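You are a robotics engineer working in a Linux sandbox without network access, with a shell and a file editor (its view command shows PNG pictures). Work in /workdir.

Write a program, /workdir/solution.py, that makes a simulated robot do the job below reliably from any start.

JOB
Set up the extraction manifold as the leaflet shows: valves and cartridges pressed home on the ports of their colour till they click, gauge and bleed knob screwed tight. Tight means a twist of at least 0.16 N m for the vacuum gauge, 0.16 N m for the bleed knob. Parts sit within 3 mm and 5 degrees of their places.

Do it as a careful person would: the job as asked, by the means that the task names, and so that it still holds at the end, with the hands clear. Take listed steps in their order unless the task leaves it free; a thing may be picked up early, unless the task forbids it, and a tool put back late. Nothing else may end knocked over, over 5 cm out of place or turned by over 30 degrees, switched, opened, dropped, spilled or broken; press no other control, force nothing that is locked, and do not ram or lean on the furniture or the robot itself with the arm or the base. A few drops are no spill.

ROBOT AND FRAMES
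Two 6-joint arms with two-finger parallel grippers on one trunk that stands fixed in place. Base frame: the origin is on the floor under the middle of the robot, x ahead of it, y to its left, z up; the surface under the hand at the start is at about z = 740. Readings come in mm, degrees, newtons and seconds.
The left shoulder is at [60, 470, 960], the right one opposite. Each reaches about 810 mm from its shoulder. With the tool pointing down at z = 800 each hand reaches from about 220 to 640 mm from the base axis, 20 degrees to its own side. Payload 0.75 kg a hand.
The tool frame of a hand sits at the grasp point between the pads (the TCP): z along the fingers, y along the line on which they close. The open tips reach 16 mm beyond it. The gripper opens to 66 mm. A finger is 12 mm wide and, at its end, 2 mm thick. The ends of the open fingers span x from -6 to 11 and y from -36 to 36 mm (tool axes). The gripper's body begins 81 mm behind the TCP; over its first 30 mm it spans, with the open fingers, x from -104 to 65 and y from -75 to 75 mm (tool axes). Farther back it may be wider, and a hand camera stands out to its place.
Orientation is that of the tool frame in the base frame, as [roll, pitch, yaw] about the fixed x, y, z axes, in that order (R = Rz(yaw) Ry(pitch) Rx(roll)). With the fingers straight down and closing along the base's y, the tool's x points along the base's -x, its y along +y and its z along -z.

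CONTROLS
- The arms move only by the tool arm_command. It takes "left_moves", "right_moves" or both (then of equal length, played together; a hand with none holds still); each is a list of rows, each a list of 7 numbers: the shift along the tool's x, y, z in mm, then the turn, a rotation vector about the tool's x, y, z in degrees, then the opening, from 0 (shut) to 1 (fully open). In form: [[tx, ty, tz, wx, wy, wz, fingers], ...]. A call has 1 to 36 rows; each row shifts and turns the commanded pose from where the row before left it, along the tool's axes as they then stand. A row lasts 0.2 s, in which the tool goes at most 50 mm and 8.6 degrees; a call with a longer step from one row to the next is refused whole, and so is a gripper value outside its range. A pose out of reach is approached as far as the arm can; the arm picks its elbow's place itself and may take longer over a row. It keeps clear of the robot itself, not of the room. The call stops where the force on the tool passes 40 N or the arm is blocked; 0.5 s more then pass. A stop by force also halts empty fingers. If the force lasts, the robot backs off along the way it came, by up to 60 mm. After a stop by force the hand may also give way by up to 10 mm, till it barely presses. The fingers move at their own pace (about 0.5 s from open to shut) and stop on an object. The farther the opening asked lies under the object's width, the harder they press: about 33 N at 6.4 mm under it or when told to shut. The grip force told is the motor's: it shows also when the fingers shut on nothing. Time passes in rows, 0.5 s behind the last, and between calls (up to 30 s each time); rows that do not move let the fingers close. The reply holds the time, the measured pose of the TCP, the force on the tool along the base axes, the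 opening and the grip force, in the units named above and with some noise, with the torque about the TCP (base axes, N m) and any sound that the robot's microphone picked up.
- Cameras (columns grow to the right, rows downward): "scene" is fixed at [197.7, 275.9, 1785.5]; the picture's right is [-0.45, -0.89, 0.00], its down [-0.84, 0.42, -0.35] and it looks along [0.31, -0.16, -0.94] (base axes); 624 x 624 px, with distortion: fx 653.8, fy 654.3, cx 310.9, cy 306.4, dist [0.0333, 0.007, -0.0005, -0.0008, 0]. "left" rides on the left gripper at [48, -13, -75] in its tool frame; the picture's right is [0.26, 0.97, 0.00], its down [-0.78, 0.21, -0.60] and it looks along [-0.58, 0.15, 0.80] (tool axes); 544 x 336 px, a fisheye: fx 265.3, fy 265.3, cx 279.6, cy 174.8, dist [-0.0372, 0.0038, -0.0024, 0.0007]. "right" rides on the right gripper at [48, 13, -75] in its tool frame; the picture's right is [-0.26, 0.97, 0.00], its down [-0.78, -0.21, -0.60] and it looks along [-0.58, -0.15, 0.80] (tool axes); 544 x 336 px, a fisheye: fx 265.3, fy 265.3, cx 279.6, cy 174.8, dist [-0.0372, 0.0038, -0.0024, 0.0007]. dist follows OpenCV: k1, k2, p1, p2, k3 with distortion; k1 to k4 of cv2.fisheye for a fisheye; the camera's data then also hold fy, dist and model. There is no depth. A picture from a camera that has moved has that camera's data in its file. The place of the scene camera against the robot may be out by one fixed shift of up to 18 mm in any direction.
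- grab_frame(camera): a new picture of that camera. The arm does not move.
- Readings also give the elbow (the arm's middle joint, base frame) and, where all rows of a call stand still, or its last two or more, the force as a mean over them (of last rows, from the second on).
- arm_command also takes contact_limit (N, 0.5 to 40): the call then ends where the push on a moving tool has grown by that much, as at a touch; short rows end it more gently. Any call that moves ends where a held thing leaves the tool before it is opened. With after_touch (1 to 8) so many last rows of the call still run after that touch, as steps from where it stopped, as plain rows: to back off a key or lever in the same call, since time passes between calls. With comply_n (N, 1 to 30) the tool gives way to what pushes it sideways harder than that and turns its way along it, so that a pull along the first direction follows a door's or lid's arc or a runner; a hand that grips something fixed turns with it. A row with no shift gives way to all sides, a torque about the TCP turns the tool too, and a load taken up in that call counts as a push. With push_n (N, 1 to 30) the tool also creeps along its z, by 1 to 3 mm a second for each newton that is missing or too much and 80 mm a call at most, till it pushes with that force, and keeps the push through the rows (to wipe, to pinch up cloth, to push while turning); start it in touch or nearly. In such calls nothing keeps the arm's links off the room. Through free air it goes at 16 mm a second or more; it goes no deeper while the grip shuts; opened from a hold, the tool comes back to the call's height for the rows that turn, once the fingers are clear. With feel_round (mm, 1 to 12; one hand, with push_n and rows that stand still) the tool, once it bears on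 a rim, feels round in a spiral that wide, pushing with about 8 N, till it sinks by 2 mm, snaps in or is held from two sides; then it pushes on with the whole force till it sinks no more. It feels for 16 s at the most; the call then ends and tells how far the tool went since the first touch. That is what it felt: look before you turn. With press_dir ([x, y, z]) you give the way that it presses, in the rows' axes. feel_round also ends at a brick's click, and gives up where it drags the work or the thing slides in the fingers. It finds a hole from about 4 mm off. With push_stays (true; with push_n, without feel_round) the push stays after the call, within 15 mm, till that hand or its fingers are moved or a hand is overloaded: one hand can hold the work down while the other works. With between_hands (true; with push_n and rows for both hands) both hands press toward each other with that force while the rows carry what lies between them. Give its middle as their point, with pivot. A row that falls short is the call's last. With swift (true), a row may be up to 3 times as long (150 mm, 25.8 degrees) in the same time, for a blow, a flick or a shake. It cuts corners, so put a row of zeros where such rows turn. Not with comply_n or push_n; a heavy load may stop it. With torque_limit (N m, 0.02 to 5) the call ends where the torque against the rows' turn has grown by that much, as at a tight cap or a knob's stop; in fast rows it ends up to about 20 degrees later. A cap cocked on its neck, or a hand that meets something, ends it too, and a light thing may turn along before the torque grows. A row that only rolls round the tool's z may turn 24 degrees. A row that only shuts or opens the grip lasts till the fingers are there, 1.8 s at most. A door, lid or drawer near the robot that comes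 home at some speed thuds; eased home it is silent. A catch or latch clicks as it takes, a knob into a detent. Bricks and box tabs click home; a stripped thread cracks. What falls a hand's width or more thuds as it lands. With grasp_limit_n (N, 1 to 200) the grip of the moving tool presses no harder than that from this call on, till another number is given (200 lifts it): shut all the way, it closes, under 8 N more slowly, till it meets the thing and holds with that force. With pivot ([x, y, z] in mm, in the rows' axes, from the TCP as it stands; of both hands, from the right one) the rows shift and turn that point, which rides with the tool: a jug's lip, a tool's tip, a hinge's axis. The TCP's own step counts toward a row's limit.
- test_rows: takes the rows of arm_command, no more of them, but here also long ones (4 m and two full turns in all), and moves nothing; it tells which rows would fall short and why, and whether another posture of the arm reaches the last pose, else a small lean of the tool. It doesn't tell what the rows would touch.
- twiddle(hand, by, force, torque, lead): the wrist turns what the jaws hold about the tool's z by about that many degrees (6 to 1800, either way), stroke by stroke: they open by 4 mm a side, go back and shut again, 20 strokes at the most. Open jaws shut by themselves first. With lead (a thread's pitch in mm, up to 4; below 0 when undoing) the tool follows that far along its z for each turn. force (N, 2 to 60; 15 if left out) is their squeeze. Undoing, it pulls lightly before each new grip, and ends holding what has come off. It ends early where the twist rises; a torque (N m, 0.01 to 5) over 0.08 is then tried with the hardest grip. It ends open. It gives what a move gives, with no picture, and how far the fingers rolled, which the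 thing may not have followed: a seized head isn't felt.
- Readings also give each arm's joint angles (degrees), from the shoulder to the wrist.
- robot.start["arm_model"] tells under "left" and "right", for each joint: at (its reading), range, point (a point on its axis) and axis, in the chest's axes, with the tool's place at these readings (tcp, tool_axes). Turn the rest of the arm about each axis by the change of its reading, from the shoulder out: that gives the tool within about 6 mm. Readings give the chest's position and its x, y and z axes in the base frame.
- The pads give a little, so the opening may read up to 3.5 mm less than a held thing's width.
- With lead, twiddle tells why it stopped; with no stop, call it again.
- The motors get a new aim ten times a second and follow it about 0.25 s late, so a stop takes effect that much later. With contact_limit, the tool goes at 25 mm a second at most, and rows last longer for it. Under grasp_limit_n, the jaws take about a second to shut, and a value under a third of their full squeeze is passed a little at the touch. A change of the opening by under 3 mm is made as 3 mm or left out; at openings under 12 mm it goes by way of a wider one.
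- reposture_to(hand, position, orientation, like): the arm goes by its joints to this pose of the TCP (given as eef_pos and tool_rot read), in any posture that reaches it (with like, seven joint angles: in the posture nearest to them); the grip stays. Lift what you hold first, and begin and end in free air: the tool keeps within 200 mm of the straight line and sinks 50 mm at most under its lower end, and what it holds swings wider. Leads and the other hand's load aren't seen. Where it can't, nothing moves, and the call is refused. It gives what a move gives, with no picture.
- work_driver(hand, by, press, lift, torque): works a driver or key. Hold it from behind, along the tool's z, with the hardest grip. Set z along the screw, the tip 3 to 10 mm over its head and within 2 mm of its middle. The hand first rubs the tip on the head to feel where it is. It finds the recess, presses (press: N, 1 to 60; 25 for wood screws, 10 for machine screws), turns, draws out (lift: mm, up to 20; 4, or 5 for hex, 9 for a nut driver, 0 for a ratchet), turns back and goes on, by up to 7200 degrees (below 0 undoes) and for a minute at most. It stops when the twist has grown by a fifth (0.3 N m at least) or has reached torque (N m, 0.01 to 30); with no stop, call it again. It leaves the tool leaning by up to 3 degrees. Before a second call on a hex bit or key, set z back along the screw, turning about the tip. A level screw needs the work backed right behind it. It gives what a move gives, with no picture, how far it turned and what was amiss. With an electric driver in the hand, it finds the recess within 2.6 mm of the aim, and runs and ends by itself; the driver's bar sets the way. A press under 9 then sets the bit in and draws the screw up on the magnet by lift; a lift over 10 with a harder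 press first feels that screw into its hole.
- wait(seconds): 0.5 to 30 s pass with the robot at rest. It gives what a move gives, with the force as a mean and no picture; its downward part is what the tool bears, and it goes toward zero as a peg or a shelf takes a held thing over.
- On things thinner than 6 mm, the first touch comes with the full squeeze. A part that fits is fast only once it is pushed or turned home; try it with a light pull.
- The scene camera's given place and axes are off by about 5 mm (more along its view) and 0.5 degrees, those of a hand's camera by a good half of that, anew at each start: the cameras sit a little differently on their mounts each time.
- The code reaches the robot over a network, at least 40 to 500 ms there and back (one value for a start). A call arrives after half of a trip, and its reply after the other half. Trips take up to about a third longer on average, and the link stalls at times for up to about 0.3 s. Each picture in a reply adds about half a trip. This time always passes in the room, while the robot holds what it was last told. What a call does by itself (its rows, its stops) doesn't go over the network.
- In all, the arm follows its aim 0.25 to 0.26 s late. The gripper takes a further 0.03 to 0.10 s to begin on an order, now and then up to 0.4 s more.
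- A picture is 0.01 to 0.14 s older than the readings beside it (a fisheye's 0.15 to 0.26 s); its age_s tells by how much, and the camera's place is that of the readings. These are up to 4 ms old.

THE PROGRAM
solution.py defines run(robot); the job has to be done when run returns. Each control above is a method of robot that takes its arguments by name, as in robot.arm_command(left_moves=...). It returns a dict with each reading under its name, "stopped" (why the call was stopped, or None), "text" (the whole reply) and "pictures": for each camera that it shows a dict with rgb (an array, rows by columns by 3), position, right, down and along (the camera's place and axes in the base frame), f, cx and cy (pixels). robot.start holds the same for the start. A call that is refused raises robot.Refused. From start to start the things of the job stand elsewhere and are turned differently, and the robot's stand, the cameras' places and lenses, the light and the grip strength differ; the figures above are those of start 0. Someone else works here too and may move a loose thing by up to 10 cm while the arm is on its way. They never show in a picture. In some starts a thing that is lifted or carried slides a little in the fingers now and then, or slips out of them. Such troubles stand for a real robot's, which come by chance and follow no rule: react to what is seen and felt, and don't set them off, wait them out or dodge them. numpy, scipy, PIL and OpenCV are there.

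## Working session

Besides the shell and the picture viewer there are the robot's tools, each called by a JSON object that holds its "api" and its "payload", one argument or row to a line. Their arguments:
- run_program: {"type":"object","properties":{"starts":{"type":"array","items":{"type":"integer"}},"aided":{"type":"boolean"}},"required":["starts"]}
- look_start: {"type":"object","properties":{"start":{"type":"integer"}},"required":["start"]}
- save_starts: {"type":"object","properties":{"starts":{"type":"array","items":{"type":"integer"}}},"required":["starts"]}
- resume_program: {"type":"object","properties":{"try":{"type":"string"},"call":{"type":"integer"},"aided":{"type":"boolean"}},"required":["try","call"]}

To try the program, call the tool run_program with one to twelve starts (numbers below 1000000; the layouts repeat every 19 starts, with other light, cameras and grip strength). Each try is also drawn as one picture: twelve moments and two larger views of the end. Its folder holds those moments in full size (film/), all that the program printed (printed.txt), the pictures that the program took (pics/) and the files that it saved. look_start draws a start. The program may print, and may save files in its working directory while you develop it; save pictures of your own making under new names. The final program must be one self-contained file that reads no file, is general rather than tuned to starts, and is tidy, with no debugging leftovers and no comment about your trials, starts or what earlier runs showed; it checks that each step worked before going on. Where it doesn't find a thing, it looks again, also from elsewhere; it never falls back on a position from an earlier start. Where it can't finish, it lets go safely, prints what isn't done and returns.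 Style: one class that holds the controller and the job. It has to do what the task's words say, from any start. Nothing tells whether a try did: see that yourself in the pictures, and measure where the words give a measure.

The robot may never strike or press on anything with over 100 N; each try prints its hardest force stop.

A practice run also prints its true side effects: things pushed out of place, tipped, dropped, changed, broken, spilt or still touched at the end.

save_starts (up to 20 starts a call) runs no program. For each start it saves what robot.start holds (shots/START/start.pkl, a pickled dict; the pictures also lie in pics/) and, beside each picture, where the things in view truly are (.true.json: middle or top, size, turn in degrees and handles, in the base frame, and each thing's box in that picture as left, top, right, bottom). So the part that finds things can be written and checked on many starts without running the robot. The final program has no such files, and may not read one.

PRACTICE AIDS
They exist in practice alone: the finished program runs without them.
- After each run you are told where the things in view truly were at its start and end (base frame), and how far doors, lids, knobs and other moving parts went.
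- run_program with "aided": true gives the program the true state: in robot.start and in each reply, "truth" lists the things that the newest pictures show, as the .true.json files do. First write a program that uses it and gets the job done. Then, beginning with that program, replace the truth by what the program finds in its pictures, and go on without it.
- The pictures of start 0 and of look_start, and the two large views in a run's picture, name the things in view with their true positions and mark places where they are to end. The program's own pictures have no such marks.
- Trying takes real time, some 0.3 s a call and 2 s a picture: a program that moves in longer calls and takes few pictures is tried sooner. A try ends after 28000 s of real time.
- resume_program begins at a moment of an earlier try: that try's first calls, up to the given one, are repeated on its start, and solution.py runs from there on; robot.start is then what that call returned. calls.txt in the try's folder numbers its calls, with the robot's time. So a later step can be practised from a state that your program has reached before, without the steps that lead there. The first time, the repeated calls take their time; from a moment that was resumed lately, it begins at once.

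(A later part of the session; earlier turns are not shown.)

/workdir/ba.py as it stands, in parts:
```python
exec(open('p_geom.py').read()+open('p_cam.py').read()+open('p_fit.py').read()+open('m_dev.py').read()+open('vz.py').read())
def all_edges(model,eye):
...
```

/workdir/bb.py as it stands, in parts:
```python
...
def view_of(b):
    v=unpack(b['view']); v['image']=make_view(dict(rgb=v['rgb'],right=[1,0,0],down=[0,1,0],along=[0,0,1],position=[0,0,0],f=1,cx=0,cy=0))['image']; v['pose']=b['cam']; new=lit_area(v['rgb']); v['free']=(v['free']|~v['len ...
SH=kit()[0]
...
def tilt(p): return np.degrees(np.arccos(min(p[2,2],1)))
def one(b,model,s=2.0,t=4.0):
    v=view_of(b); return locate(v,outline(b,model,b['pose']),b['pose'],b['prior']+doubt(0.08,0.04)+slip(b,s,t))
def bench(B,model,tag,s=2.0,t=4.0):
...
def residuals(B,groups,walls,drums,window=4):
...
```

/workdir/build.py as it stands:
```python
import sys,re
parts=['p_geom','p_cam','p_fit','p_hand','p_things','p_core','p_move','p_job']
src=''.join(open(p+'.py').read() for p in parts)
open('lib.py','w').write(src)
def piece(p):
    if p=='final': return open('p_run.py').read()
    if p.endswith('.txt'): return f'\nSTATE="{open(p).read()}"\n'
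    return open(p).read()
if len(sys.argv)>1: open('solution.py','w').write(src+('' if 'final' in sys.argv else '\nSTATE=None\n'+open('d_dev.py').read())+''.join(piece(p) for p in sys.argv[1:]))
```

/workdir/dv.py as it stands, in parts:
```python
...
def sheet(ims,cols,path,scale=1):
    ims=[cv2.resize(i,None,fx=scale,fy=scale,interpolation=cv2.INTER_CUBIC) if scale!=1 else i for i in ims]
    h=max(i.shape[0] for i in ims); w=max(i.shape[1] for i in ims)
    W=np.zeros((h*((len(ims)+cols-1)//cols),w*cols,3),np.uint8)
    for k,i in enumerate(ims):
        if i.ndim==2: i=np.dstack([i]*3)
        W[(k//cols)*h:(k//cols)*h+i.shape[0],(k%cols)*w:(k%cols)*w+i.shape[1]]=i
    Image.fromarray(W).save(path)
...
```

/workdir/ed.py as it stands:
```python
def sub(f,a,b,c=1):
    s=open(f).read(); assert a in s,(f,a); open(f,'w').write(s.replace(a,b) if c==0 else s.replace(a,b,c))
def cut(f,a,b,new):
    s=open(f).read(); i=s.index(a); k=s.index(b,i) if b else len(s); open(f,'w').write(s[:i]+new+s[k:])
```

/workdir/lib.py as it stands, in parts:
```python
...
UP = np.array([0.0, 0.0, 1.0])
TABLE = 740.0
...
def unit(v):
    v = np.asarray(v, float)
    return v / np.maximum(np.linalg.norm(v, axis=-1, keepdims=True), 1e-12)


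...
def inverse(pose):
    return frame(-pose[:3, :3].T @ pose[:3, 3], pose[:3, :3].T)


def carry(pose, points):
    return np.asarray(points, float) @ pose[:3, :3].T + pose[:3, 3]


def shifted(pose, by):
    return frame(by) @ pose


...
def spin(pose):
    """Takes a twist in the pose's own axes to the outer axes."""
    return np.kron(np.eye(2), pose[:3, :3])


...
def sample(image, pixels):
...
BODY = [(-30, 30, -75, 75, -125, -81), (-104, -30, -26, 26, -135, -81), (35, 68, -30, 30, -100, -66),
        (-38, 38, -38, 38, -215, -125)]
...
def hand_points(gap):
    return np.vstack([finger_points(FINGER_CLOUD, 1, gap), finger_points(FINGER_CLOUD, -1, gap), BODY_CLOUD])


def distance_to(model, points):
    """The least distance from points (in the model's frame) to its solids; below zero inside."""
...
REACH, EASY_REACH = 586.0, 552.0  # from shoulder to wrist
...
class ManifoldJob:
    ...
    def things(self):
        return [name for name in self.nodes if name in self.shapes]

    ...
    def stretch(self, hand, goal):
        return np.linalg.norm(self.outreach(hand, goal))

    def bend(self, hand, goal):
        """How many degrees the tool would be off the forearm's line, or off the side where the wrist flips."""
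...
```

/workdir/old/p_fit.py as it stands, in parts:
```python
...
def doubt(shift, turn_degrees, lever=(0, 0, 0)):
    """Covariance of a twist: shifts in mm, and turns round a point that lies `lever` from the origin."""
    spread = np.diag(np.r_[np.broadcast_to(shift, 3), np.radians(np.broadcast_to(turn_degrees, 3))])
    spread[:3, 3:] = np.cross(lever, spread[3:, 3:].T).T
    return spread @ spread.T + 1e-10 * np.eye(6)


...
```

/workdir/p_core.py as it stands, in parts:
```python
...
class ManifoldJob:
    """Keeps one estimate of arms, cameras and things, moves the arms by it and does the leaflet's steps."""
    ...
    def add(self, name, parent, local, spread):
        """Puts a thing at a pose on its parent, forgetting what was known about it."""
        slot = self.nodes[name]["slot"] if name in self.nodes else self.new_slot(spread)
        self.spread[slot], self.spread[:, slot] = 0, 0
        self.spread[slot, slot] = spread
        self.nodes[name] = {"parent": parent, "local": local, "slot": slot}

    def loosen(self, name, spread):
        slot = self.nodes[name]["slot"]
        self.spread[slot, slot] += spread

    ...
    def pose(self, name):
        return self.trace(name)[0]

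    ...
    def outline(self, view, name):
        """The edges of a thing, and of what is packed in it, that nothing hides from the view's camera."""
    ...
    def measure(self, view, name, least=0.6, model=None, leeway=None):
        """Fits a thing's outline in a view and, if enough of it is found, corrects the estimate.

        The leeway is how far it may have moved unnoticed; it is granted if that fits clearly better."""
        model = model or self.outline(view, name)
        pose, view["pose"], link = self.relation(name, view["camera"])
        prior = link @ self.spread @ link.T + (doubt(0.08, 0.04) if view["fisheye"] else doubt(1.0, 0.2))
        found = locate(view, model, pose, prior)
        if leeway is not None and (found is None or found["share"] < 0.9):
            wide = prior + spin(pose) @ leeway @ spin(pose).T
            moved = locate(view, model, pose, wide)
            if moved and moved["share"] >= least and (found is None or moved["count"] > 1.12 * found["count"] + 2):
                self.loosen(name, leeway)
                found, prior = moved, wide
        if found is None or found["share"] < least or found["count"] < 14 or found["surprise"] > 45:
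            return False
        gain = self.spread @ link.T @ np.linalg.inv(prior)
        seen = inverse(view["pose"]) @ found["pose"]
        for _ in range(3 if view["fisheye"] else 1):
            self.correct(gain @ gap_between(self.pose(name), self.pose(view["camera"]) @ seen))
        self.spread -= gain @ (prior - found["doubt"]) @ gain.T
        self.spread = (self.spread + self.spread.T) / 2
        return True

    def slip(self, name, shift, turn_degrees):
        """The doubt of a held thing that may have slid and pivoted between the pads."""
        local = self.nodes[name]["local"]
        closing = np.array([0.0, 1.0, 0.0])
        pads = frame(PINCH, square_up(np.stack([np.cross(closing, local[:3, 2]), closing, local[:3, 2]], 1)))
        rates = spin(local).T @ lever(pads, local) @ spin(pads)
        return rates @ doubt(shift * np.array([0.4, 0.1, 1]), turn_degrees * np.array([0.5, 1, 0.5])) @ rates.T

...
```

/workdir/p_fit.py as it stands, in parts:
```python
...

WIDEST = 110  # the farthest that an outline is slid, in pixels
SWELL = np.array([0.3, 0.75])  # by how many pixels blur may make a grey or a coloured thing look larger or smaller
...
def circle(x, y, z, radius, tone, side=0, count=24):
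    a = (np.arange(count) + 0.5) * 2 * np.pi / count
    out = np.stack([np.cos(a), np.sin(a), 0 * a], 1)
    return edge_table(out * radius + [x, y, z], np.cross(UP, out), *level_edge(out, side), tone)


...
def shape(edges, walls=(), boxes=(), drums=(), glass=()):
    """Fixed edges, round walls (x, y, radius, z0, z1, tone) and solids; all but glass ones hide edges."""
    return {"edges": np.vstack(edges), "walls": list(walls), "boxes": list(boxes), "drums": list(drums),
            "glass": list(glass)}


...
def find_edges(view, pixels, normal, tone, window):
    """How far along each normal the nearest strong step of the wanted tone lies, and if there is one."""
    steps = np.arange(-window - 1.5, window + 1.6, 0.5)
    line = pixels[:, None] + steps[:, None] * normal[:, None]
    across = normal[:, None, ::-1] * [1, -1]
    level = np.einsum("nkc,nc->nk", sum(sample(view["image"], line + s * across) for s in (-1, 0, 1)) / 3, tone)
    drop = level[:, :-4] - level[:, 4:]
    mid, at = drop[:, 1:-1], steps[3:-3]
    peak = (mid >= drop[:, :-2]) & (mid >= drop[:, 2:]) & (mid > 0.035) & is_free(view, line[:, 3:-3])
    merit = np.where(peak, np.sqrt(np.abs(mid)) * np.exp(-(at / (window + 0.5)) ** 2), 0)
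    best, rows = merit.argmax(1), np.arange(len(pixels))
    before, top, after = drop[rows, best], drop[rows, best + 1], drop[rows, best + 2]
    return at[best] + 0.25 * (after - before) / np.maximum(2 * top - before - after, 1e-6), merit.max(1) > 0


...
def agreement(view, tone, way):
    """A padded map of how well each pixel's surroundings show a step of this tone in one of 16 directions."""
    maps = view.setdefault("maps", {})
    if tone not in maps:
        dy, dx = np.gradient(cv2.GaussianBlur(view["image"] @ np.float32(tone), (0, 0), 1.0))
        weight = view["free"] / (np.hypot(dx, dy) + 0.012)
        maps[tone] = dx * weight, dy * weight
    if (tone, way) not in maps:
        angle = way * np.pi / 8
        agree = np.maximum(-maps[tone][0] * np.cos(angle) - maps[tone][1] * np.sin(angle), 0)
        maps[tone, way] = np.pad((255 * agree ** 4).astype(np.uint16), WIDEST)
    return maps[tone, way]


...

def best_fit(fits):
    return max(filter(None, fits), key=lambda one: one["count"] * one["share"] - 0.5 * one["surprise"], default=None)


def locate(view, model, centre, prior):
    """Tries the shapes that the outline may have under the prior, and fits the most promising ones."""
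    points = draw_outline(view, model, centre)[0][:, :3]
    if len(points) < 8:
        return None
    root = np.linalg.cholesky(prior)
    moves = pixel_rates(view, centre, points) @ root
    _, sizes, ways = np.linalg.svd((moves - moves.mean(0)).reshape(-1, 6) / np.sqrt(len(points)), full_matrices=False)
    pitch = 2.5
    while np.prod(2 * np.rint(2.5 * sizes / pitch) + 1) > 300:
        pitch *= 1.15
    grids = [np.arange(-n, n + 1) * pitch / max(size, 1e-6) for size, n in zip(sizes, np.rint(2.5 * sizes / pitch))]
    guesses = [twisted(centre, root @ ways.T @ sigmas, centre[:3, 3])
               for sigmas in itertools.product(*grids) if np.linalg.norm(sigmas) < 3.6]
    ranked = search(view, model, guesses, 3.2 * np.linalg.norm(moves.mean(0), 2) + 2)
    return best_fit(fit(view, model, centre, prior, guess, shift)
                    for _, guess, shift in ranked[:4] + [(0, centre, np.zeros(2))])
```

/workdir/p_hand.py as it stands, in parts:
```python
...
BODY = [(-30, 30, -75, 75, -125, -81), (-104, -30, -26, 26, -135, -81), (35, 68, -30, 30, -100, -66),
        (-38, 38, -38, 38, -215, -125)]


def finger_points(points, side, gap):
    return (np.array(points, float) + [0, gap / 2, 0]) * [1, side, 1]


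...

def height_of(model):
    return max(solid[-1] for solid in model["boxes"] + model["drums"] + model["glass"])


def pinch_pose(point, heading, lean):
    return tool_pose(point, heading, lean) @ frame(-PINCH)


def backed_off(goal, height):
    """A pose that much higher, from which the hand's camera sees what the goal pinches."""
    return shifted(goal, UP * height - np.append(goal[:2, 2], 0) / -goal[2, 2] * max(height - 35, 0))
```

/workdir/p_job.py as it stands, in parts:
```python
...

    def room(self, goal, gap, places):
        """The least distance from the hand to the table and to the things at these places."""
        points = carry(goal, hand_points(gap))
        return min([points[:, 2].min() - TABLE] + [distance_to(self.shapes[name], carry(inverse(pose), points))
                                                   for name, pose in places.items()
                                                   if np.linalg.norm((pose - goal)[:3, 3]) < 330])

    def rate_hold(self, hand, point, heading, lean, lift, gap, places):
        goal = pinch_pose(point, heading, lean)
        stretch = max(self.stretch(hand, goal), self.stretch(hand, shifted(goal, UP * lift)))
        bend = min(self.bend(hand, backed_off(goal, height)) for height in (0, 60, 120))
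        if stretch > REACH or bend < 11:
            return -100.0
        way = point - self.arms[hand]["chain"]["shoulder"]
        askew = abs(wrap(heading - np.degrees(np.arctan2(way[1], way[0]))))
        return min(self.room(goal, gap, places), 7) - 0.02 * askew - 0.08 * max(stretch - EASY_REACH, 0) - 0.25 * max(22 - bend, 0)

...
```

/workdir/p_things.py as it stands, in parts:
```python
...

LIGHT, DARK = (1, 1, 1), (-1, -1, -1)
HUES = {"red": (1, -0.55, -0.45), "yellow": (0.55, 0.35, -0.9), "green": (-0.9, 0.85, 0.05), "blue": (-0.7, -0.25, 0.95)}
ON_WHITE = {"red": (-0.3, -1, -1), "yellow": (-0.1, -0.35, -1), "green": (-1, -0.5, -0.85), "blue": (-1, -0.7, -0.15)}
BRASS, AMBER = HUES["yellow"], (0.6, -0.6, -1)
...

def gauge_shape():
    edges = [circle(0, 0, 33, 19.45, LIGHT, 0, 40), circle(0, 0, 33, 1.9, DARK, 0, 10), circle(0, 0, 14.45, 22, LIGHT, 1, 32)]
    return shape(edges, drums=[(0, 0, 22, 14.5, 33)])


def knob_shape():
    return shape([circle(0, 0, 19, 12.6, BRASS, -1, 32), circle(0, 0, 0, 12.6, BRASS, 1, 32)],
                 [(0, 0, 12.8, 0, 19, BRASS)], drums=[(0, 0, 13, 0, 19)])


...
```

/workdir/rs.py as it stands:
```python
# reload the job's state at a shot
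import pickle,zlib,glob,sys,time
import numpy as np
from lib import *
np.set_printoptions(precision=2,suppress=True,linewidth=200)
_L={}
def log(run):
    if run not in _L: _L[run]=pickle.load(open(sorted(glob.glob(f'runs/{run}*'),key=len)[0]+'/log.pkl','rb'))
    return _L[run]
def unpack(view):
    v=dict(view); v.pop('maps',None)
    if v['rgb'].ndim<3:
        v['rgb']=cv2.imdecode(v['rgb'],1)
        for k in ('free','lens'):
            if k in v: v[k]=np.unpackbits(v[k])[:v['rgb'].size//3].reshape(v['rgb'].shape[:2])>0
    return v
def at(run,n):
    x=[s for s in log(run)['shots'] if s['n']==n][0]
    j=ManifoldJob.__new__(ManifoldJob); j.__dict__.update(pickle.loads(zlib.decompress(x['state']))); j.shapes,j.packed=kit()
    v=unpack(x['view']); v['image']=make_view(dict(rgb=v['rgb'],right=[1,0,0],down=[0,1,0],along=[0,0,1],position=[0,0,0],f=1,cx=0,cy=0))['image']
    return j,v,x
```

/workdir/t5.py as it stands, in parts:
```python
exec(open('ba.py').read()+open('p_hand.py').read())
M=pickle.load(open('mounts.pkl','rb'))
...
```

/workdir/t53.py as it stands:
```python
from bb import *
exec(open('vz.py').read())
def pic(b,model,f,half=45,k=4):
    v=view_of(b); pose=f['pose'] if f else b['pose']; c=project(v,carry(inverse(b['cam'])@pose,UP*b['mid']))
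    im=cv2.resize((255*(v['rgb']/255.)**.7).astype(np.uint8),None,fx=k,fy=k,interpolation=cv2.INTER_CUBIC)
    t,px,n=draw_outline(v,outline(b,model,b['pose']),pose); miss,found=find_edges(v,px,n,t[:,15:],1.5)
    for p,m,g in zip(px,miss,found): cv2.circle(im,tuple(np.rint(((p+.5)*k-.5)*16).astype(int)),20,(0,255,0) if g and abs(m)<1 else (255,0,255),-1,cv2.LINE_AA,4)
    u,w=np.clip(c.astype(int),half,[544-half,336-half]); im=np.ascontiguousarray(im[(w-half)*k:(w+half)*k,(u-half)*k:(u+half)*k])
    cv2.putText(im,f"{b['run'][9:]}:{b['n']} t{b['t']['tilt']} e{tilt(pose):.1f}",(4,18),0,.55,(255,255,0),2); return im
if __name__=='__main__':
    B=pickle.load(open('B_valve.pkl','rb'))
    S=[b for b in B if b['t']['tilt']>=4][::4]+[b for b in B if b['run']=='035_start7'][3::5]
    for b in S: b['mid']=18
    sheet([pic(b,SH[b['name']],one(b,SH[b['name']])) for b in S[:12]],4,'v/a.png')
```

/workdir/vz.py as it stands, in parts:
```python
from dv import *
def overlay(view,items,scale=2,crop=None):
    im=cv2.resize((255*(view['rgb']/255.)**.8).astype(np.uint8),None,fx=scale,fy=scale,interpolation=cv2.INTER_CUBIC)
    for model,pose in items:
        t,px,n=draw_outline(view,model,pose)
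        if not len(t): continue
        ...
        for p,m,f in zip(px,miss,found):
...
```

View /workdir/v/a.png

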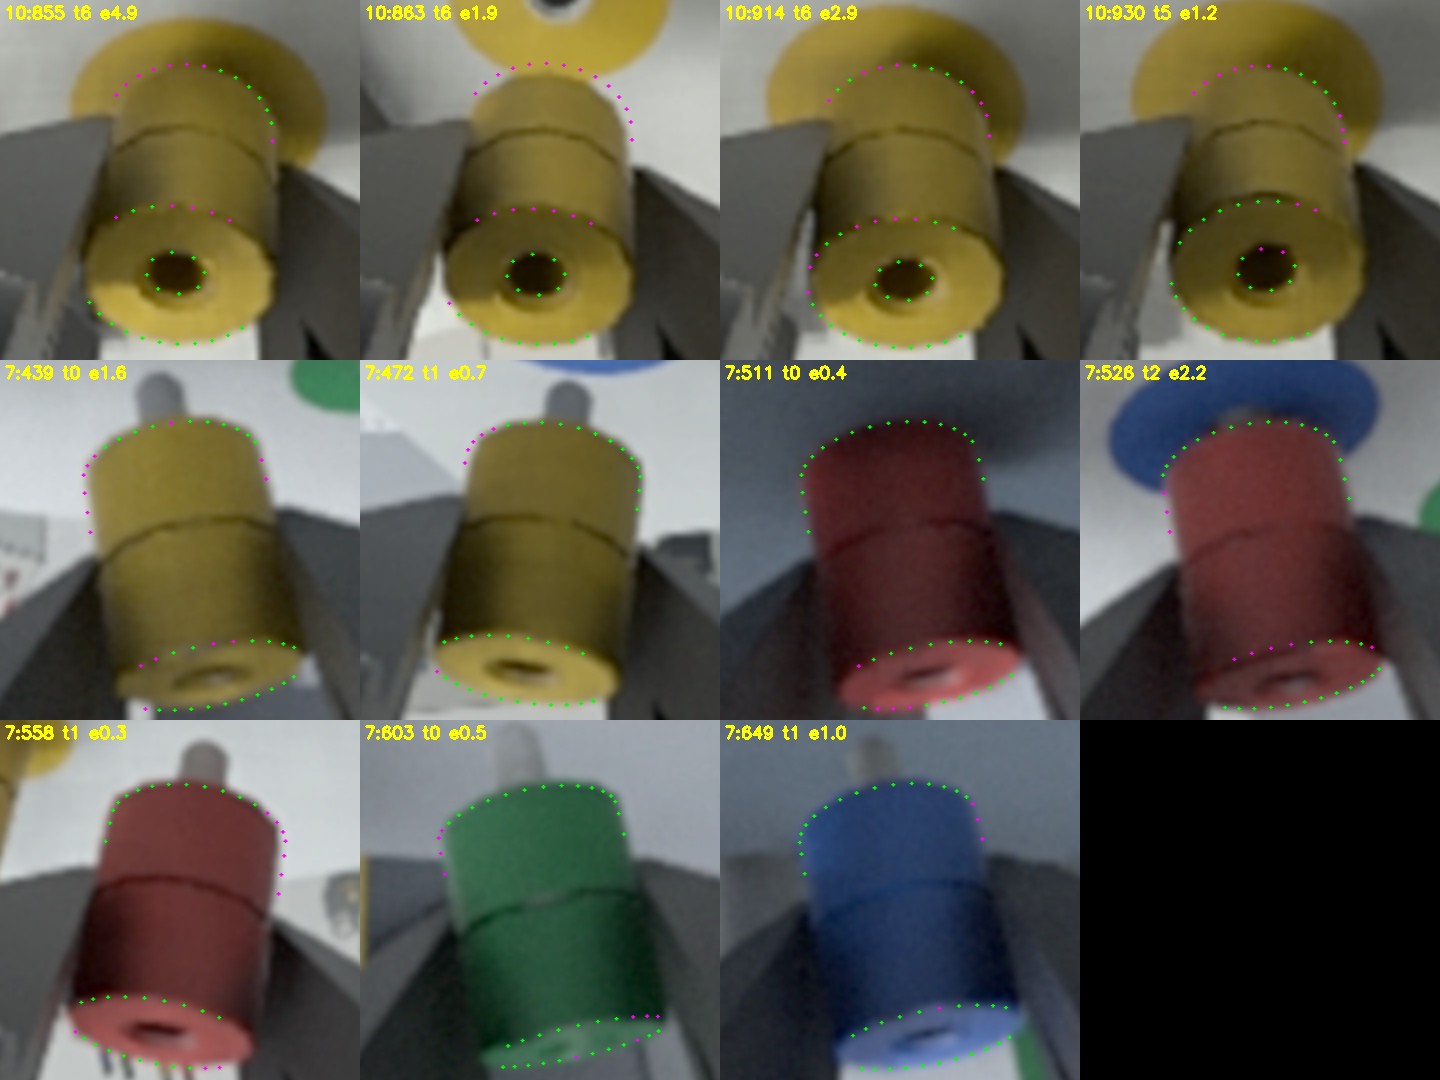

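```bash
cd /workdir && cat > t54.py <<'E'
from t53 import *
B=pickle.load(open('B_gauge.pkl','rb'))
S=B[1::5]
for b in S: b['mid']=25
sheet([pic(b,SH[b['name']],one(b,SH[b['name']]),half=85,k=2) for b in S[:12]],4,'v/a.png')
E
python3 t54.py
```

```text
(no output)
```

View /workdir/v/a.png

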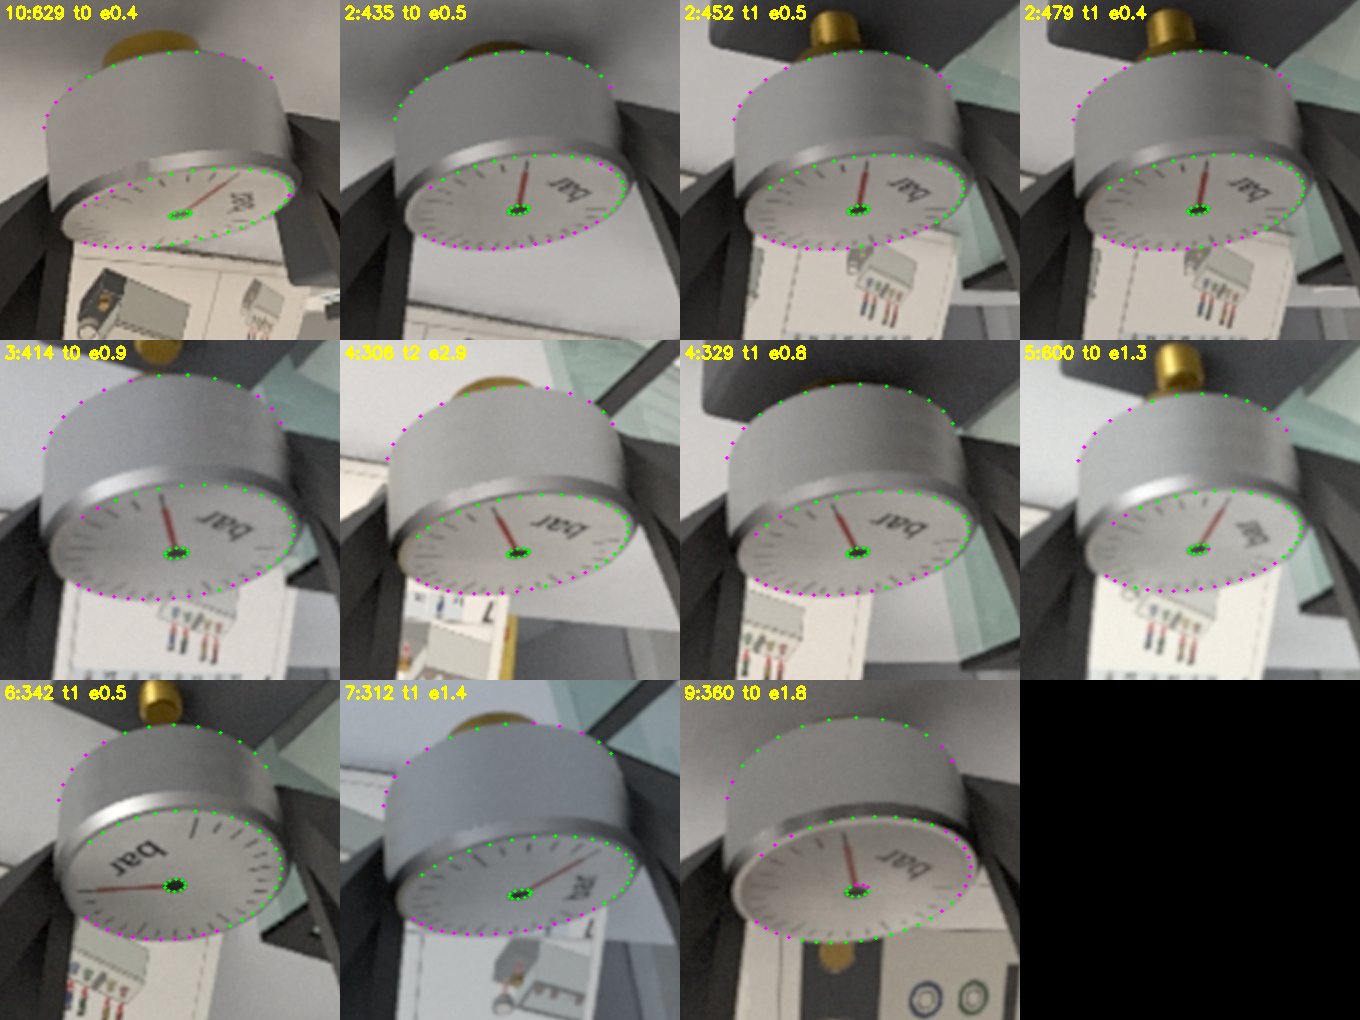

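```bash
cd /workdir && python3 - <<'E'
from ed import *
sub('p_fit.py','''    level = np.einsum("nkc,nc->nk", sum(sample(view["image"], line + s * across) for s in (-1, 0, 1)) / 3, tone)
    drop = level[:, :-4] - level[:, 4:]
''','''    either = ~tone.any(1, keepdims=True)
    level = np.einsum("nkc,nc->nk", sum(sample(view["image"], line + s * across) for s in (-1, 0, 1)) / 3, tone + either * unit(LIGHT))
    drop = level[:, :-4] - level[:, 4:]
    drop = np.where(either, np.abs(drop), drop)
''')
sub('p_fit.py','view["image"] @ np.float32(tone)','view["image"] @ np.float32(tone if any(tone) else unit(LIGHT))')
sub('p_fit.py','''        agree = np.maximum(-maps[tone][0] * np.cos(angle) - maps[tone][1] * np.sin(angle), 0)
''','''        agree = (-maps[tone][0] * np.cos(angle) - maps[tone][1] * np.sin(angle)).clip(0 if any(tone) else -1)
''')
sub('p_fit.py','WIDEST = 110','LIGHT, DARK, EITHER = (1, 1, 1), (-1, -1, -1), (0, 0, 0)\nWIDEST = 110')
sub('p_things.py','LIGHT, DARK = (1, 1, 1), (-1, -1, -1)\n','')
E
python3 build.py; cat > t54.py <<'E'
from t53 import *
B=pickle.load(open('B_gauge.pkl','rb'))
def near(c):
    c=c.copy(); c[:,12:15]=unit(c[:,:3]*[1,1,0]); return c
g=dict(dialN=near(circle(0,0,33,19.45,LIGHT,0,48)),dialF=circle(0,0,33,19.45,EITHER,-1,48),hub=circle(0,0,33,1.9,DARK,0,10),low=circle(0,0,14.45,22,EITHER,1,48),nut=circle(0,0,0,11,BRASS,1,24))
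residuals(B,g,[(0,0,22,15,30,EITHER)],[(0,0,22,14.5,33)],4)
m=shape([g[k] for k in ('dialN','dialF','hub','low')],[(0,0,22,15,30,EITHER)],drums=[(0,0,22,14.5,33)])
bench(B,m,'new')
S=B[1::7]
for b in S: b['mid']=25
sheet([pic(b,m,one(b,m),half=85,k=2) for b in S[:8]],4,'v/a.png')
E
python3 t54.py
```

```text
  dialN: miss -0.08 iqr 0.18 found 0.92 good 0.75 n 16
  dialF: miss 0.22 iqr 0.26 found 0.99 good 0.75 n 24
  hub: miss -0.19 iqr 0.18 found 1.00 good 0.99 n 10
  low: miss 0.06 iqr 0.13 found 0.98 good 0.91 n 20
  nut: miss -1.77 iqr 1.26 found 0.51 good 0.05 n 8
  wall0: miss -0.18 iqr 0.33 found 0.95 good 0.89 n 2
new n 56 share 0.87 | small tilts: |e|>1.5 0.11 >2.5 0.00 mean 0.48 
```

View /workdir/v/a.png

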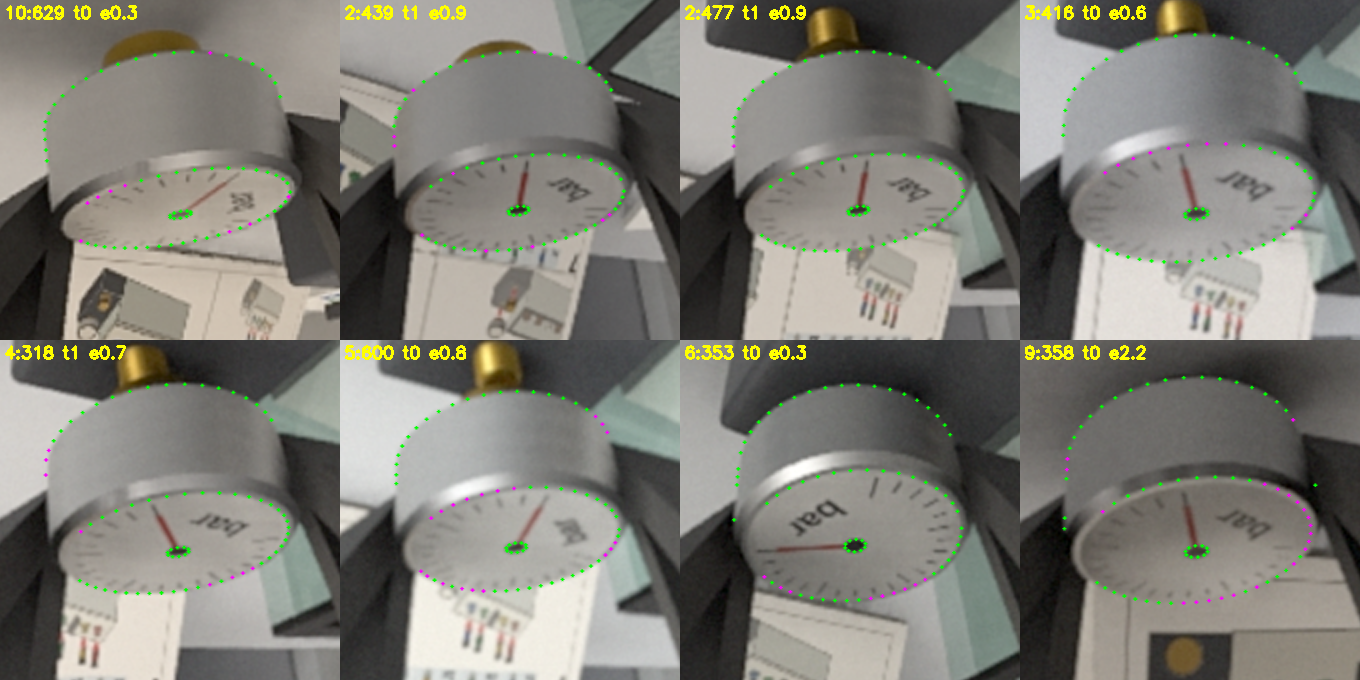

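```bash
cd /workdir && cat x18.py; grep -h -v "^ *\[" runs/036_start12/printed.txt | grep . | head -20 | cut -c1-200; grep -h "^knob\|^gauge" runs/035_start7/printed.txt | cut -c1-170
```

```text
def job(j):
    j.survey(); hand='right'
    for name in ('knob','gauge'):
        kind, mouth = kind_of(name), np.append(STUDS[name][:2], THREAD_TOP)
        def on():
            j.fetch(hand, name, "tank", mouth, kind["entry"]); j.set_in(hand, "tank", mouth, ["tank"])
        j.attempt(on); j.press(hand, j.pose(hand), 0); j.hand_to(name, "tank", doubt([0.5, 0.5, 1.5], 1.0))
        lean,last,first=j.arc(hand,name); gap=kind['width']+7; print('ARC',lean,last,first)
        at=lambda h: pinch_pose(j.pose(name)[:3,3]+UP*kind['at'],h,lean)
        sweep=lambda a,b:[at(h) for h in np.linspace(a,b,2+int(abs(b-a)/7.4))[1:]]
        def height():
            j.loosen("tank", doubt([0.3, 0.3, 0], [0, 0, 0.1])); j.loosen(name, doubt([0.1, 0.1, 0.8], 0.2))
            j.look(hand, "tank", name)
            return j.place_on(name, "tank")[2] - THREAD_FOOT
        def stroke(G,lim,span=None):
            a=first if span is None else min(first,last+span)
            j.follow(hand,[gap,*sweep(heading_of(j.pose(hand)),a),None,0],relax=False,grasp_limit_n=G)
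            T0=j.now[hand+'_wrist_torque'][2]
            s=j.follow(hand,sweep(a,last),relax=False,**({'torque_limit':lim} if lim else {}))
            return f"{lim}:{'-' if not s else 'T' if 'torque' in s else 'L' if 'left the' in s else 'F'}{a-heading_of(j.pose(hand)):.0f}/{j.now[hand+'_wrist_torque'][2]-T0:.2f}"
        j.set_fingers(hand,gap); j.follow(hand, sweep(heading_of(j.pose(hand)), first)); height(); j.follow(hand, sweep(first, last))
        for k in range(9):
            left=height()
            if left<0.3 and k>3: break
            r=[stroke(12,0),stroke(12,0.1),stroke(12,0.2),stroke(33 if name=='knob' else 22,0.2)]
            print('RUN',name,round(left,1),*r,j.true(name))
        j.mark(name+' seated')
        for G in ((33,33) if name=='knob' else (22,33)):
            r=[stroke(G,lim,40) for lim in (0.12,0.16,0.2,0.25,0.3,0.36,0.45)]
            print('RUN',name,round(height(),1),G,*r,j.true(name))
        j.set_fingers(hand,gap); j.withdraw(hand)
def run(robot): guarded(robot,job,STATE)
plan knob {'at': 12.0, 'width': 26.0, 'weight': 0.1, 'lean': 36.0, 'spare': 10.0, 'hover': 14.0, 'entry': 1.4, 'push': 5.0, 'from': 20.0, 'to': 55.0, 'score': 7.3}
Trouble: the knob is not where it was.
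plan knob {'at': 12.0, 'width': 26.0, 'weight': 0.1, 'lean': 52.0, 'spare': 10.0, 'hover': 14.0, 'entry': 1.4, 'push': 5.0, 'from': 40.0, 'to': 70.0, 'score': 2.3}
ARC 28 20 110
RUN knob 6.5 0:-90/0.02 0.1:-90/-0.12 0.2:-91/-0.01 0.2:-91/0.21 true [502.0, -74.0, 806.0] yaw -105.0 tilt 0 z [796.0, 815.0] est-true [-1.8  0.7 -0.5]
RUN knob 5.8 0:-90/0.10 0.1:-90/0.06 0.2:-90/0.10 0.2:-91/0.19 true [503.0, -74.0, 805.0] yaw -105.0 tilt 0 z [795.0, 814.0] est-true [-2.8  0.7 -0.1]
RUN knob 4.7 0:-90/0.02 0.1:-90/0.13 0.2:-91/0.08 0.2:T66/0.09 true [504.0, -74.0, 803.0] yaw -80.0 tilt 0 z [794.0, 813.0] est-true [-2.5  0.6  0.7]
RUN knob 3.2 0:-90/0.11 0.1:-90/0.19 0.2:-90/0.15 0.2:-90/0.21 true [505.0, -74.0, 802.0] yaw -81.0 tilt 0 z [793.0, 812.0] est-true [-2.1  1.2  0.2]
RUN knob 2.0 0:-90/0.06 0.1:-90/0.06 0.2:-90/-0.07 0.2:-90/0.17 true [505.0, -74.0, 801.0] yaw -82.0 tilt 0 z [791.0, 810.0] est-true [-2.2  0.6  0. ]
RUN knob 0.9 0:-90/0.00 0.1:-90/0.02 0.2:-90/-0.09 0.2:-90/0.43 true [506.0, -74.0, 800.0] yaw -80.0 tilt 0 z [790.0, 809.0] est-true [-2.9  0.9 -0.1]
== MARK knob seated call 119 t=382.5
RUN knob -0.6 33 0.12:-39/0.48 0.16:-39/0.54 0.2:-39/0.50 0.25:-40/0.50 0.3:-39/0.44 0.36:-39/0.63 0.45:-40/0.57 true [506.0, -74.0, 800.0] yaw -93.0 tilt 0 z [790.0, 809.0] est-true [-2.6  1.  -1.5]
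RUN knob -0.6 33 0.12:-39/0.51 0.16:-39/0.56 0.2:-40/0.56 0.25:-39/0.45 0.3:-40/0.57 0.36:-39/0.49 0.45:-39/0.53 true [506.0, -73.0, 800.0] yaw -93.0 tilt 0 z [790.0, 809.0] est-true [-2.4  0.3 -1.6]
plan gauge {'at': 23.0, 'width': 44.0, 'weight': 0.6, 'lean': 32.0, 'spare': 9.0, 'hover': 14.0, 'entry': 4.5, 'push': 5.0, 'from': 40.0, 'to': 45.0, 'score': 11.1}
ARC 40 35 85
RUN gauge 4.3 0:-50/0.19 0.1:-50/0.07 0.2:-51/0.03 0.2:-50/0.21 true [572.0, -72.0, 809.0] yaw 63.0 tilt 0 z [793.0, 826.0] est-true [-1.5  0.4  1.4]
RUN gauge 4.3 0:-50/0.14 0.1:-50/0.15 0.2:-50/0.16 0.2:-50/0.15 true [572.0, -72.0, 808.0] yaw -141.0 tilt 0 z [792.0, 825.0] est-true [-1.6  0.5  2.4]
RUN gauge 4.3 0:-51/-0.06 0.1:-50/-0.06 0.2:-50/0.14 0.2:-51/0.11 true [572.0, -72.0, 808.0] yaw 16.0 tilt 0 z [791.0, 824.0] est-true [-1.6  0.4  2.4]
RUN gauge 4.3 0:-51/-0.08 0.1:-51/0.17 0.2:-51/0.12 0.2:-50/0.19 true [572.0, -72.0, 807.0] yaw 172.0 tilt 0 z [791.0, 824.0] est-true [-1.8  0.3  3.4]
RUN gauge 4.3 0:-51/0.07 0.1:-51/0.01 0.2:-50/0.18 0.2:-50/0.20 true [572.0, -72.0, 807.0] yaw -31.0 tilt 0 z [790.0, 823.0] est-true [-1.8  0.3  3.4]
knob 6.6 32 -0.03 [-0.04, -0.01, -0.06, 0.0] true [501.0, -74.0, 806.0] yaw -79.0 tilt 0 z [796.0, 815.0] est-true [0.8 5.6 0.3]
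knob 5.9 32 -0.03 [-0.03, -0.02, -0.04, -0.05] true [501.0, -74.0, 805.0] yaw -60.0 tilt 0 z [795.0, 814.0] est-true [0.1 5.5 0.6]
knob 4.6 32 -0.03 [-0.04, 0.05, -0.05, -0.04] true [501.0, -74.0, 803.0] yaw -55.0 tilt 0 z [794.0, 813.0] est-true [0.1 5.6 1.3]
knob 3.6 32 -0.03 [-0.05, -0.05, -0.09, -0.02] true [501.0, -74.0, 802.0] yaw -34.0 tilt 0 z [793.0, 812.0] est-true [0.2 5.7 1.3]
knob 2.2 32 -0.03 [-0.03, -0.06, -0.05, 0.01] true [501.0, -74.0, 801.0] yaw -16.0 tilt 0 z [792.0, 811.0] est-true [0.1 5.5 0.9]
knob 1.0 32 -0.03 [-0.08, -0.09, -0.02, -0.07] true [501.0, -74.0, 800.0] yaw 3.0 tilt 0 z [790.0, 809.0] est-true [0.1 5.7 0.7]
knob 0.0 32 -0.03 [0.14, 0.23, 0.2, 0.23] true [501.0, -74.0, 800.0] yaw -89.0 tilt 0 z [790.0, 809.0] est-true [ 0.2  5.7 -0.2]
gauge 3.1 19 -0.07 [-0.13, -0.06, -0.05, -0.13] true [567.0, -74.0, 809.0] yaw 7.0 tilt 0 z [793.0, 826.0] est-true [1.8 4.9 0.7]
gauge 2.5 19 -0.07 [-0.09, -0.07, -0.2, -0.1] true [567.0, -74.0, 808.0] yaw 164.0 tilt 0 z [792.0, 825.0] est-true [0.2 4.9 1.2]
gauge 1.7 19 -0.07 [-0.12, -0.05, -0.13, -0.14] true [567.0, -74.0, 808.0] yaw -39.0 tilt 0 z [791.0, 824.0] est-true [0.4 4.9 0.4]
gauge 1.2 19 -0.07 [-0.12, -0.28, -0.28, -0.09] true [567.0, -74.0, 807.0] yaw 115.0 tilt 0 z [791.0, 824.0] est-true [0.3 5.  0.9]
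gauge 0.4 19 -0.07 [-0.14, -0.15, -0.07, -0.16] true [567.0, -74.0, 807.0] yaw -88.0 tilt 0 z [790.0, 823.0] est-true [0.1 4.8 0.1]
gauge -0.2 19 -0.07 [-0.1, 0.2, 0.13, 0.26] true [566.0, -74.0, 807.0] yaw -150.0 tilt 0 z [790.0, 823.0] est-true [ 0.9  4.9 -0.5]
gauge -0.2 23 -0.07 [0.21, 0.24, 0.23, 0.25] true [566.0, -74.0, 807.0] yaw -150.0 tilt 0 z [790.0, 823.0] est-true [ 1.   4.9 -0.6]
```

```bash
cd /workdir && python3 - <<'E'
from ed import *
cut('p_things.py','def gauge_shape():','def knob_shape','''def gauge_shape():
    dial = circle(0, 0, 33, 19.45, LIGHT, 0, 48)
    dial[:, 12:15] = unit(dial[:, :3] * [1, 1, 0]) + 0.3 * UP  # its far side is the gauge's silhouette, unless seen from above
    edges = [dial, circle(0, 0, 33, 19.6, EITHER, -1, 32), circle(0, 0, 33, 1.9, DARK, 0, 10), circle(0, 0, 14.45, 22, EITHER, 1, 48)]
    return shape(edges, [(0, 0, 22, 15, 30, EITHER)], drums=[(0, 0, 22, 14.5, 33)])


''')
cut('p_core.py','        if leeway is not None and (found','        if found is None or found["share"] < least or','''        if leeway is not None and (found is None or found["share"] < 0.97 or found["surprise"] > 15):
            wide = prior + spin(pose) @ leeway @ spin(pose).T
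            moved = locate(view, model, pose, wide)
            if moved and moved["share"] >= least and (found is None or merit(moved, 1.0) > GAIN * merit(found, 1.0) + PLUS):
                self.loosen(name, leeway)
                found, prior = moved, wide
''')
cut('p_fit.py','def best_fit(fits):','def locate','''GAIN, PLUS = 1.1, 3


def merit(one, strictness=0.5):
    return one["count"] * one["share"] - strictness * one["surprise"]


def best_fit(fits):
    return max(filter(None, fits), key=merit, default=None)


''')
E
python3 build.py; cat > t55.py <<'E'
# replay of in-hand tracking
from bb import *
def track(seq,rule):
    lib.GAIN,lib.PLUS,s,t=rule
    b=seq[0]; j=ManifoldJob.__new__(ManifoldJob); j.nodes={}; j.arms={}; j.spread=np.zeros((0,0)); j.shapes=SH
    name=b['name']; hand=b['pose']@inverse(b['local']); j.add('hand',None,hand,doubt(0,0)); j.add('cam','hand',inverse(hand)@b['cam'],doubt(0,0)); j.add(name,'hand',b['local'],spin(b['pose']).T@b['prior']@spin(b['pose']))
    out=[]
    for b in seq:
        j.nodes['hand']['local']=b['pose']@inverse(b['local']); v=view_of(b); v['camera']='cam'
        j.loosen(name,j.slip(name,s,t)); ok=j.measure(v,name,0.6,outline(b,SH[name],j.pose(name)),j.slip(name,2.,4.))
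        out.append((tilt(j.pose(name))-b['t']['tilt'],b['t']['tilt'],ok))
    return out
B=pickle.load(open(f'B_{sys.argv[1]}.pkl','rb')); S=[]
for b in B:
    if S and (S[-1][-1]['run'],S[-1][-1]['name'])==(b['run'],b['name']) and np.abs(S[-1][-1]['local']-b['local']).max()<8 and b['n']-S[-1][-1]['n']<22: S[-1].append(b)
    else: S.append([b])
S=[s[:14] for s in S]; print(len(S),sum(map(len,S)))
def f(a): return track(*a)
for rule in ((1.25,3,.1,.15),(1.1,3,.1,.15),(1.04,2,.1,.15),(1.1,3,.3,.6)):
    with Pool(2) as p: R=np.vstack(p.map(f,[(s,rule) for s in S]))
    e,T=R[:,0],R[:,1]; print(rule,'ok %.2f'%R[:,2].mean(),*['| tilt %s n%d rms %.2f >1.5 %.2f >2.5 %.2f'%(k,m.sum(),np.sqrt((e[m]**2).mean()),(abs(e[m])>1.5).mean(),(abs(e[m])>2.5).mean()) for k,m in (('<3',T<3),('>=3',T>=3)) if m.any()],flush=True)
E
time python3 t55.py vial
```

```text
51 393
(1.25, 3, 0.1, 0.15) ok 1.00 | tilt <3 n349 rms 0.47 >1.5 0.00 >2.5 0.00 | tilt >=3 n44 rms 1.04 >1.5 0.14 >2.5 0.02
(1.1, 3, 0.1, 0.15) ok 1.00 | tilt <3 n349 rms 0.47 >1.5 0.01 >2.5 0.00 | tilt >=3 n44 rms 0.66 >1.5 0.02 >2.5 0.00
(1.04, 2, 0.1, 0.15) ok 1.00 | tilt <3 n349 rms 0.47 >1.5 0.01 >2.5 0.00 | tilt >=3 n44 rms 0.58 >1.5 0.00 >2.5 0.00
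(1.1, 3, 0.3, 0.6) ok 1.00 | tilt <3 n349 rms 0.47 >1.5 0.01 >2.5 0.00 | tilt >=3 n44 rms 0.61 >1.5 0.00 >2.5 0.00
real	2m55.152s
user	5m22.783s
sys	0m1.236s
```

```bash
cd /workdir && python3 - <<'E'
from rs import *
j,v,x=at('035_start11',302)
p=j.pose('right'); H={'boxes':BODY,'glass':[],'drums':[]}
print(p[:3,3], j.nodes['right camera']['local'][:3,3])
for o in j.things():
    pts=carry(inverse(j.pose(o))@p,hand_points(53)); d=distance_to(j.shapes[o],pts); q=carry(inverse(p)@j.pose(o),j.shapes[o]['edges'][:,:3]); e=distance_to(H,q)
    if min(d,e)<25: print(o,round(d,1),round(e,1),q[np.argmin([distance_to(H,a[None]) for a in q])], hand_points(53)[np.argmin([distance_to(j.shapes[o],a[None]) for a in pts])])
print(carry(inverse(p)@j.pose('knob'),[[0,0,19]]), j.pose('knob')[:3,3])
E
grep "^plan gauge" runs/035_start11/printed.txt
```

```text
[639.38 -67.42 795.5 ] [ 53.96  12.57 -79.98]
tank -2.7 -1.7 [ 28.29  70.06 -82.84] [  0.   58.5 -56. ]
vial 1 24.1 24.3 [ 35.03  95.13 -68.27] [ 30.  75. -81.]
gauge 4.1 68.1 [33.7   5.26  2.1 ] [ 8.7 26.5 17. ]
knob 24.1 19.7 [ 83.4   42.35 -82.17] [ 68.  30. -66.]
[[ 89.61  52.39 -86.57]] [505.22 -69.65 789.96]
plan gauge {'at': 23.0, 'width': 44.0, 'weight': 0.6, 'lean': 36.0, 'spare': 9.0, 'hover': 14.0, 'entry': 4.5, 'push': 5.0, 'from': 25.0, 'to': 40.0, 'score': -1.5}
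```

```bash
cd /workdir && python3 - <<'E'
from ed import *
cut('p_job.py','    def room(self','    def rate_hold','''    def room(self, goal, gap, places):
        """The least distance from the hand to the table and to the things at these places."""
        points = hand_points(gap)
        distances = [carry(goal, points)[:, 2].min() - TABLE]
        for name, pose in places.items():
            if np.linalg.norm((pose - goal)[:3, 3]) < 330:
                to_thing, model = inverse(pose) @ goal, self.shapes[name]
                distances += [distance_to(model, carry(to_thing, points)), distance_to(HOUSING, carry(inverse(to_thing), tips_of(model)))]
        return min(distances)

''')
sub('p_hand.py','def finger_points(','''HOUSING = {"boxes": BODY, "drums": [], "glass": []}


def finger_points(''')
sub('p_hand.py','-215, -125)]\n\n\nHOUSING','-215, -125)]\nHOUSING')
sub('p_hand.py','def height_of(model):','''def tips_of(model):
    """Points on a thing that could poke between the hand's points."""
    return np.vstack([model["edges"][::2, :3], *[(x, y, top) for x, y, _, _, top in model["drums"]]])


def height_of(model):''')
E
python3 build.py; python3 - <<'E'
from rs import *
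for run,n in (('035_start11',296),('035_start6',325)):
    j,v,x=at(run,n); places={o:j.pose(o) for o in j.things() if o!='gauge'}; pt=carry(j.pose('gauge'),UP*23)
    for lean in range(16,60,4):
        row=[]
        for h in range(-60,111,10):
            g=pinch_pose(pt,h,lean); s=max(j.stretch('right',g),j.stretch('right',shifted(g,20*UP))); b=min(j.bend('right',backed_off(g,k)) for k in (0,60,120))
            row.append('  far' if s>REACH else ' bend' if b<11 else '%5.0f'%j.room(g,53,places))
        print(lean,''.join(row))
    print('   '+''.join('%5d'%h for h in range(-60,111,10)))
E
```

```text
16   far  far  far  far  far  far  far  far  far  far  far  far  far  far  far  far  far  far
20   far  far  far  far  far  far  far  far  far  far  far  far  far  far  far  far  far  far
24   far  far  far  far  far  far  far  far  far  far  far  far  far  far  far  far  far  far
28   far  far  far  far  far  far  far  far  far  far  far  far  far  far  far  far  far  far
32   far  far  far  far  far  far  far  far  far  far  far  far  far  far  far  far  far  far
36   far  far  far  far  far  far  far  far  -14   -7   -5   -5  far  far  far  far  far  far
40   far  far  far  far  far  far  far  -20  -15   -7   -7   -7   -7  far  far  far  far  far
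44   far  far  far  far  far  far  far  -21  -15   -7  -10  -10  -10  far  far  far  far  far
48   far  far  far  far  far  far  -22  -21  -21  -10 bend  -12  -12  -11  far  far  far  far
52   far  far  far  far  far  far  -22  -22  -19 bend bend  -13  -13  -11  far  far  far  far
56   far  far  far  far  far  far  -22  -24  -15 bend bend  -15  -15  -11  far  far  far  far
     -60  -50  -40  -30  -20  -10    0   10   20   30   40   50   60   70   80   90  100  110
16   far  far  far  far  far  far  far  far  far  far  far  far  far  far  far  far  far  far
20   far  far  far  far  far  far   -8   -8   -8   -8   -8   -8   -4  far  far  far  far  far
24   far  far  far  far  far  -12  -12  -12  -12  -12  -13  -13   -3    2  far  far  far  far
28   far  far  far  far   -6  -11  -13  -12  -16  -16  -15  -14    0   -0  far  far  far  far
32   far  far  far  far   -6   -7   -8   -8  -13  -14  -13  -12   -1    0    3  far  far  far
36   far  far  far   -5   -3   -3   -4   -4  -15  -15  -15  -11   -5   -1    1  far  far  far
40   far  far  far   -6   -4   -5   -5   -5  -10  -10  -10   -7   -5   -5   -1  far  far  far
44   far  far  far   -4   -6   -8   -9   -9 bend bend   -9   -9   -9   -9   -2  far  far  far
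48   far  far  far   -3   -6   -9  -13  -13 bend bend  -13  -13  -13  -10   -7  far  far  far
52   far  far  far   -7   -6   -9  -14  -18 bend bend  -17  -18  -17  -11  -15  far  far  far
56   far  far  far   -8   -6   -9  -14  -20 bend bend bend  -22  -17  -14  -19  far  far  far
     -60  -50  -40  -30  -20  -10    0   10   20   30   40   50   60   70   80   90  100  110
```

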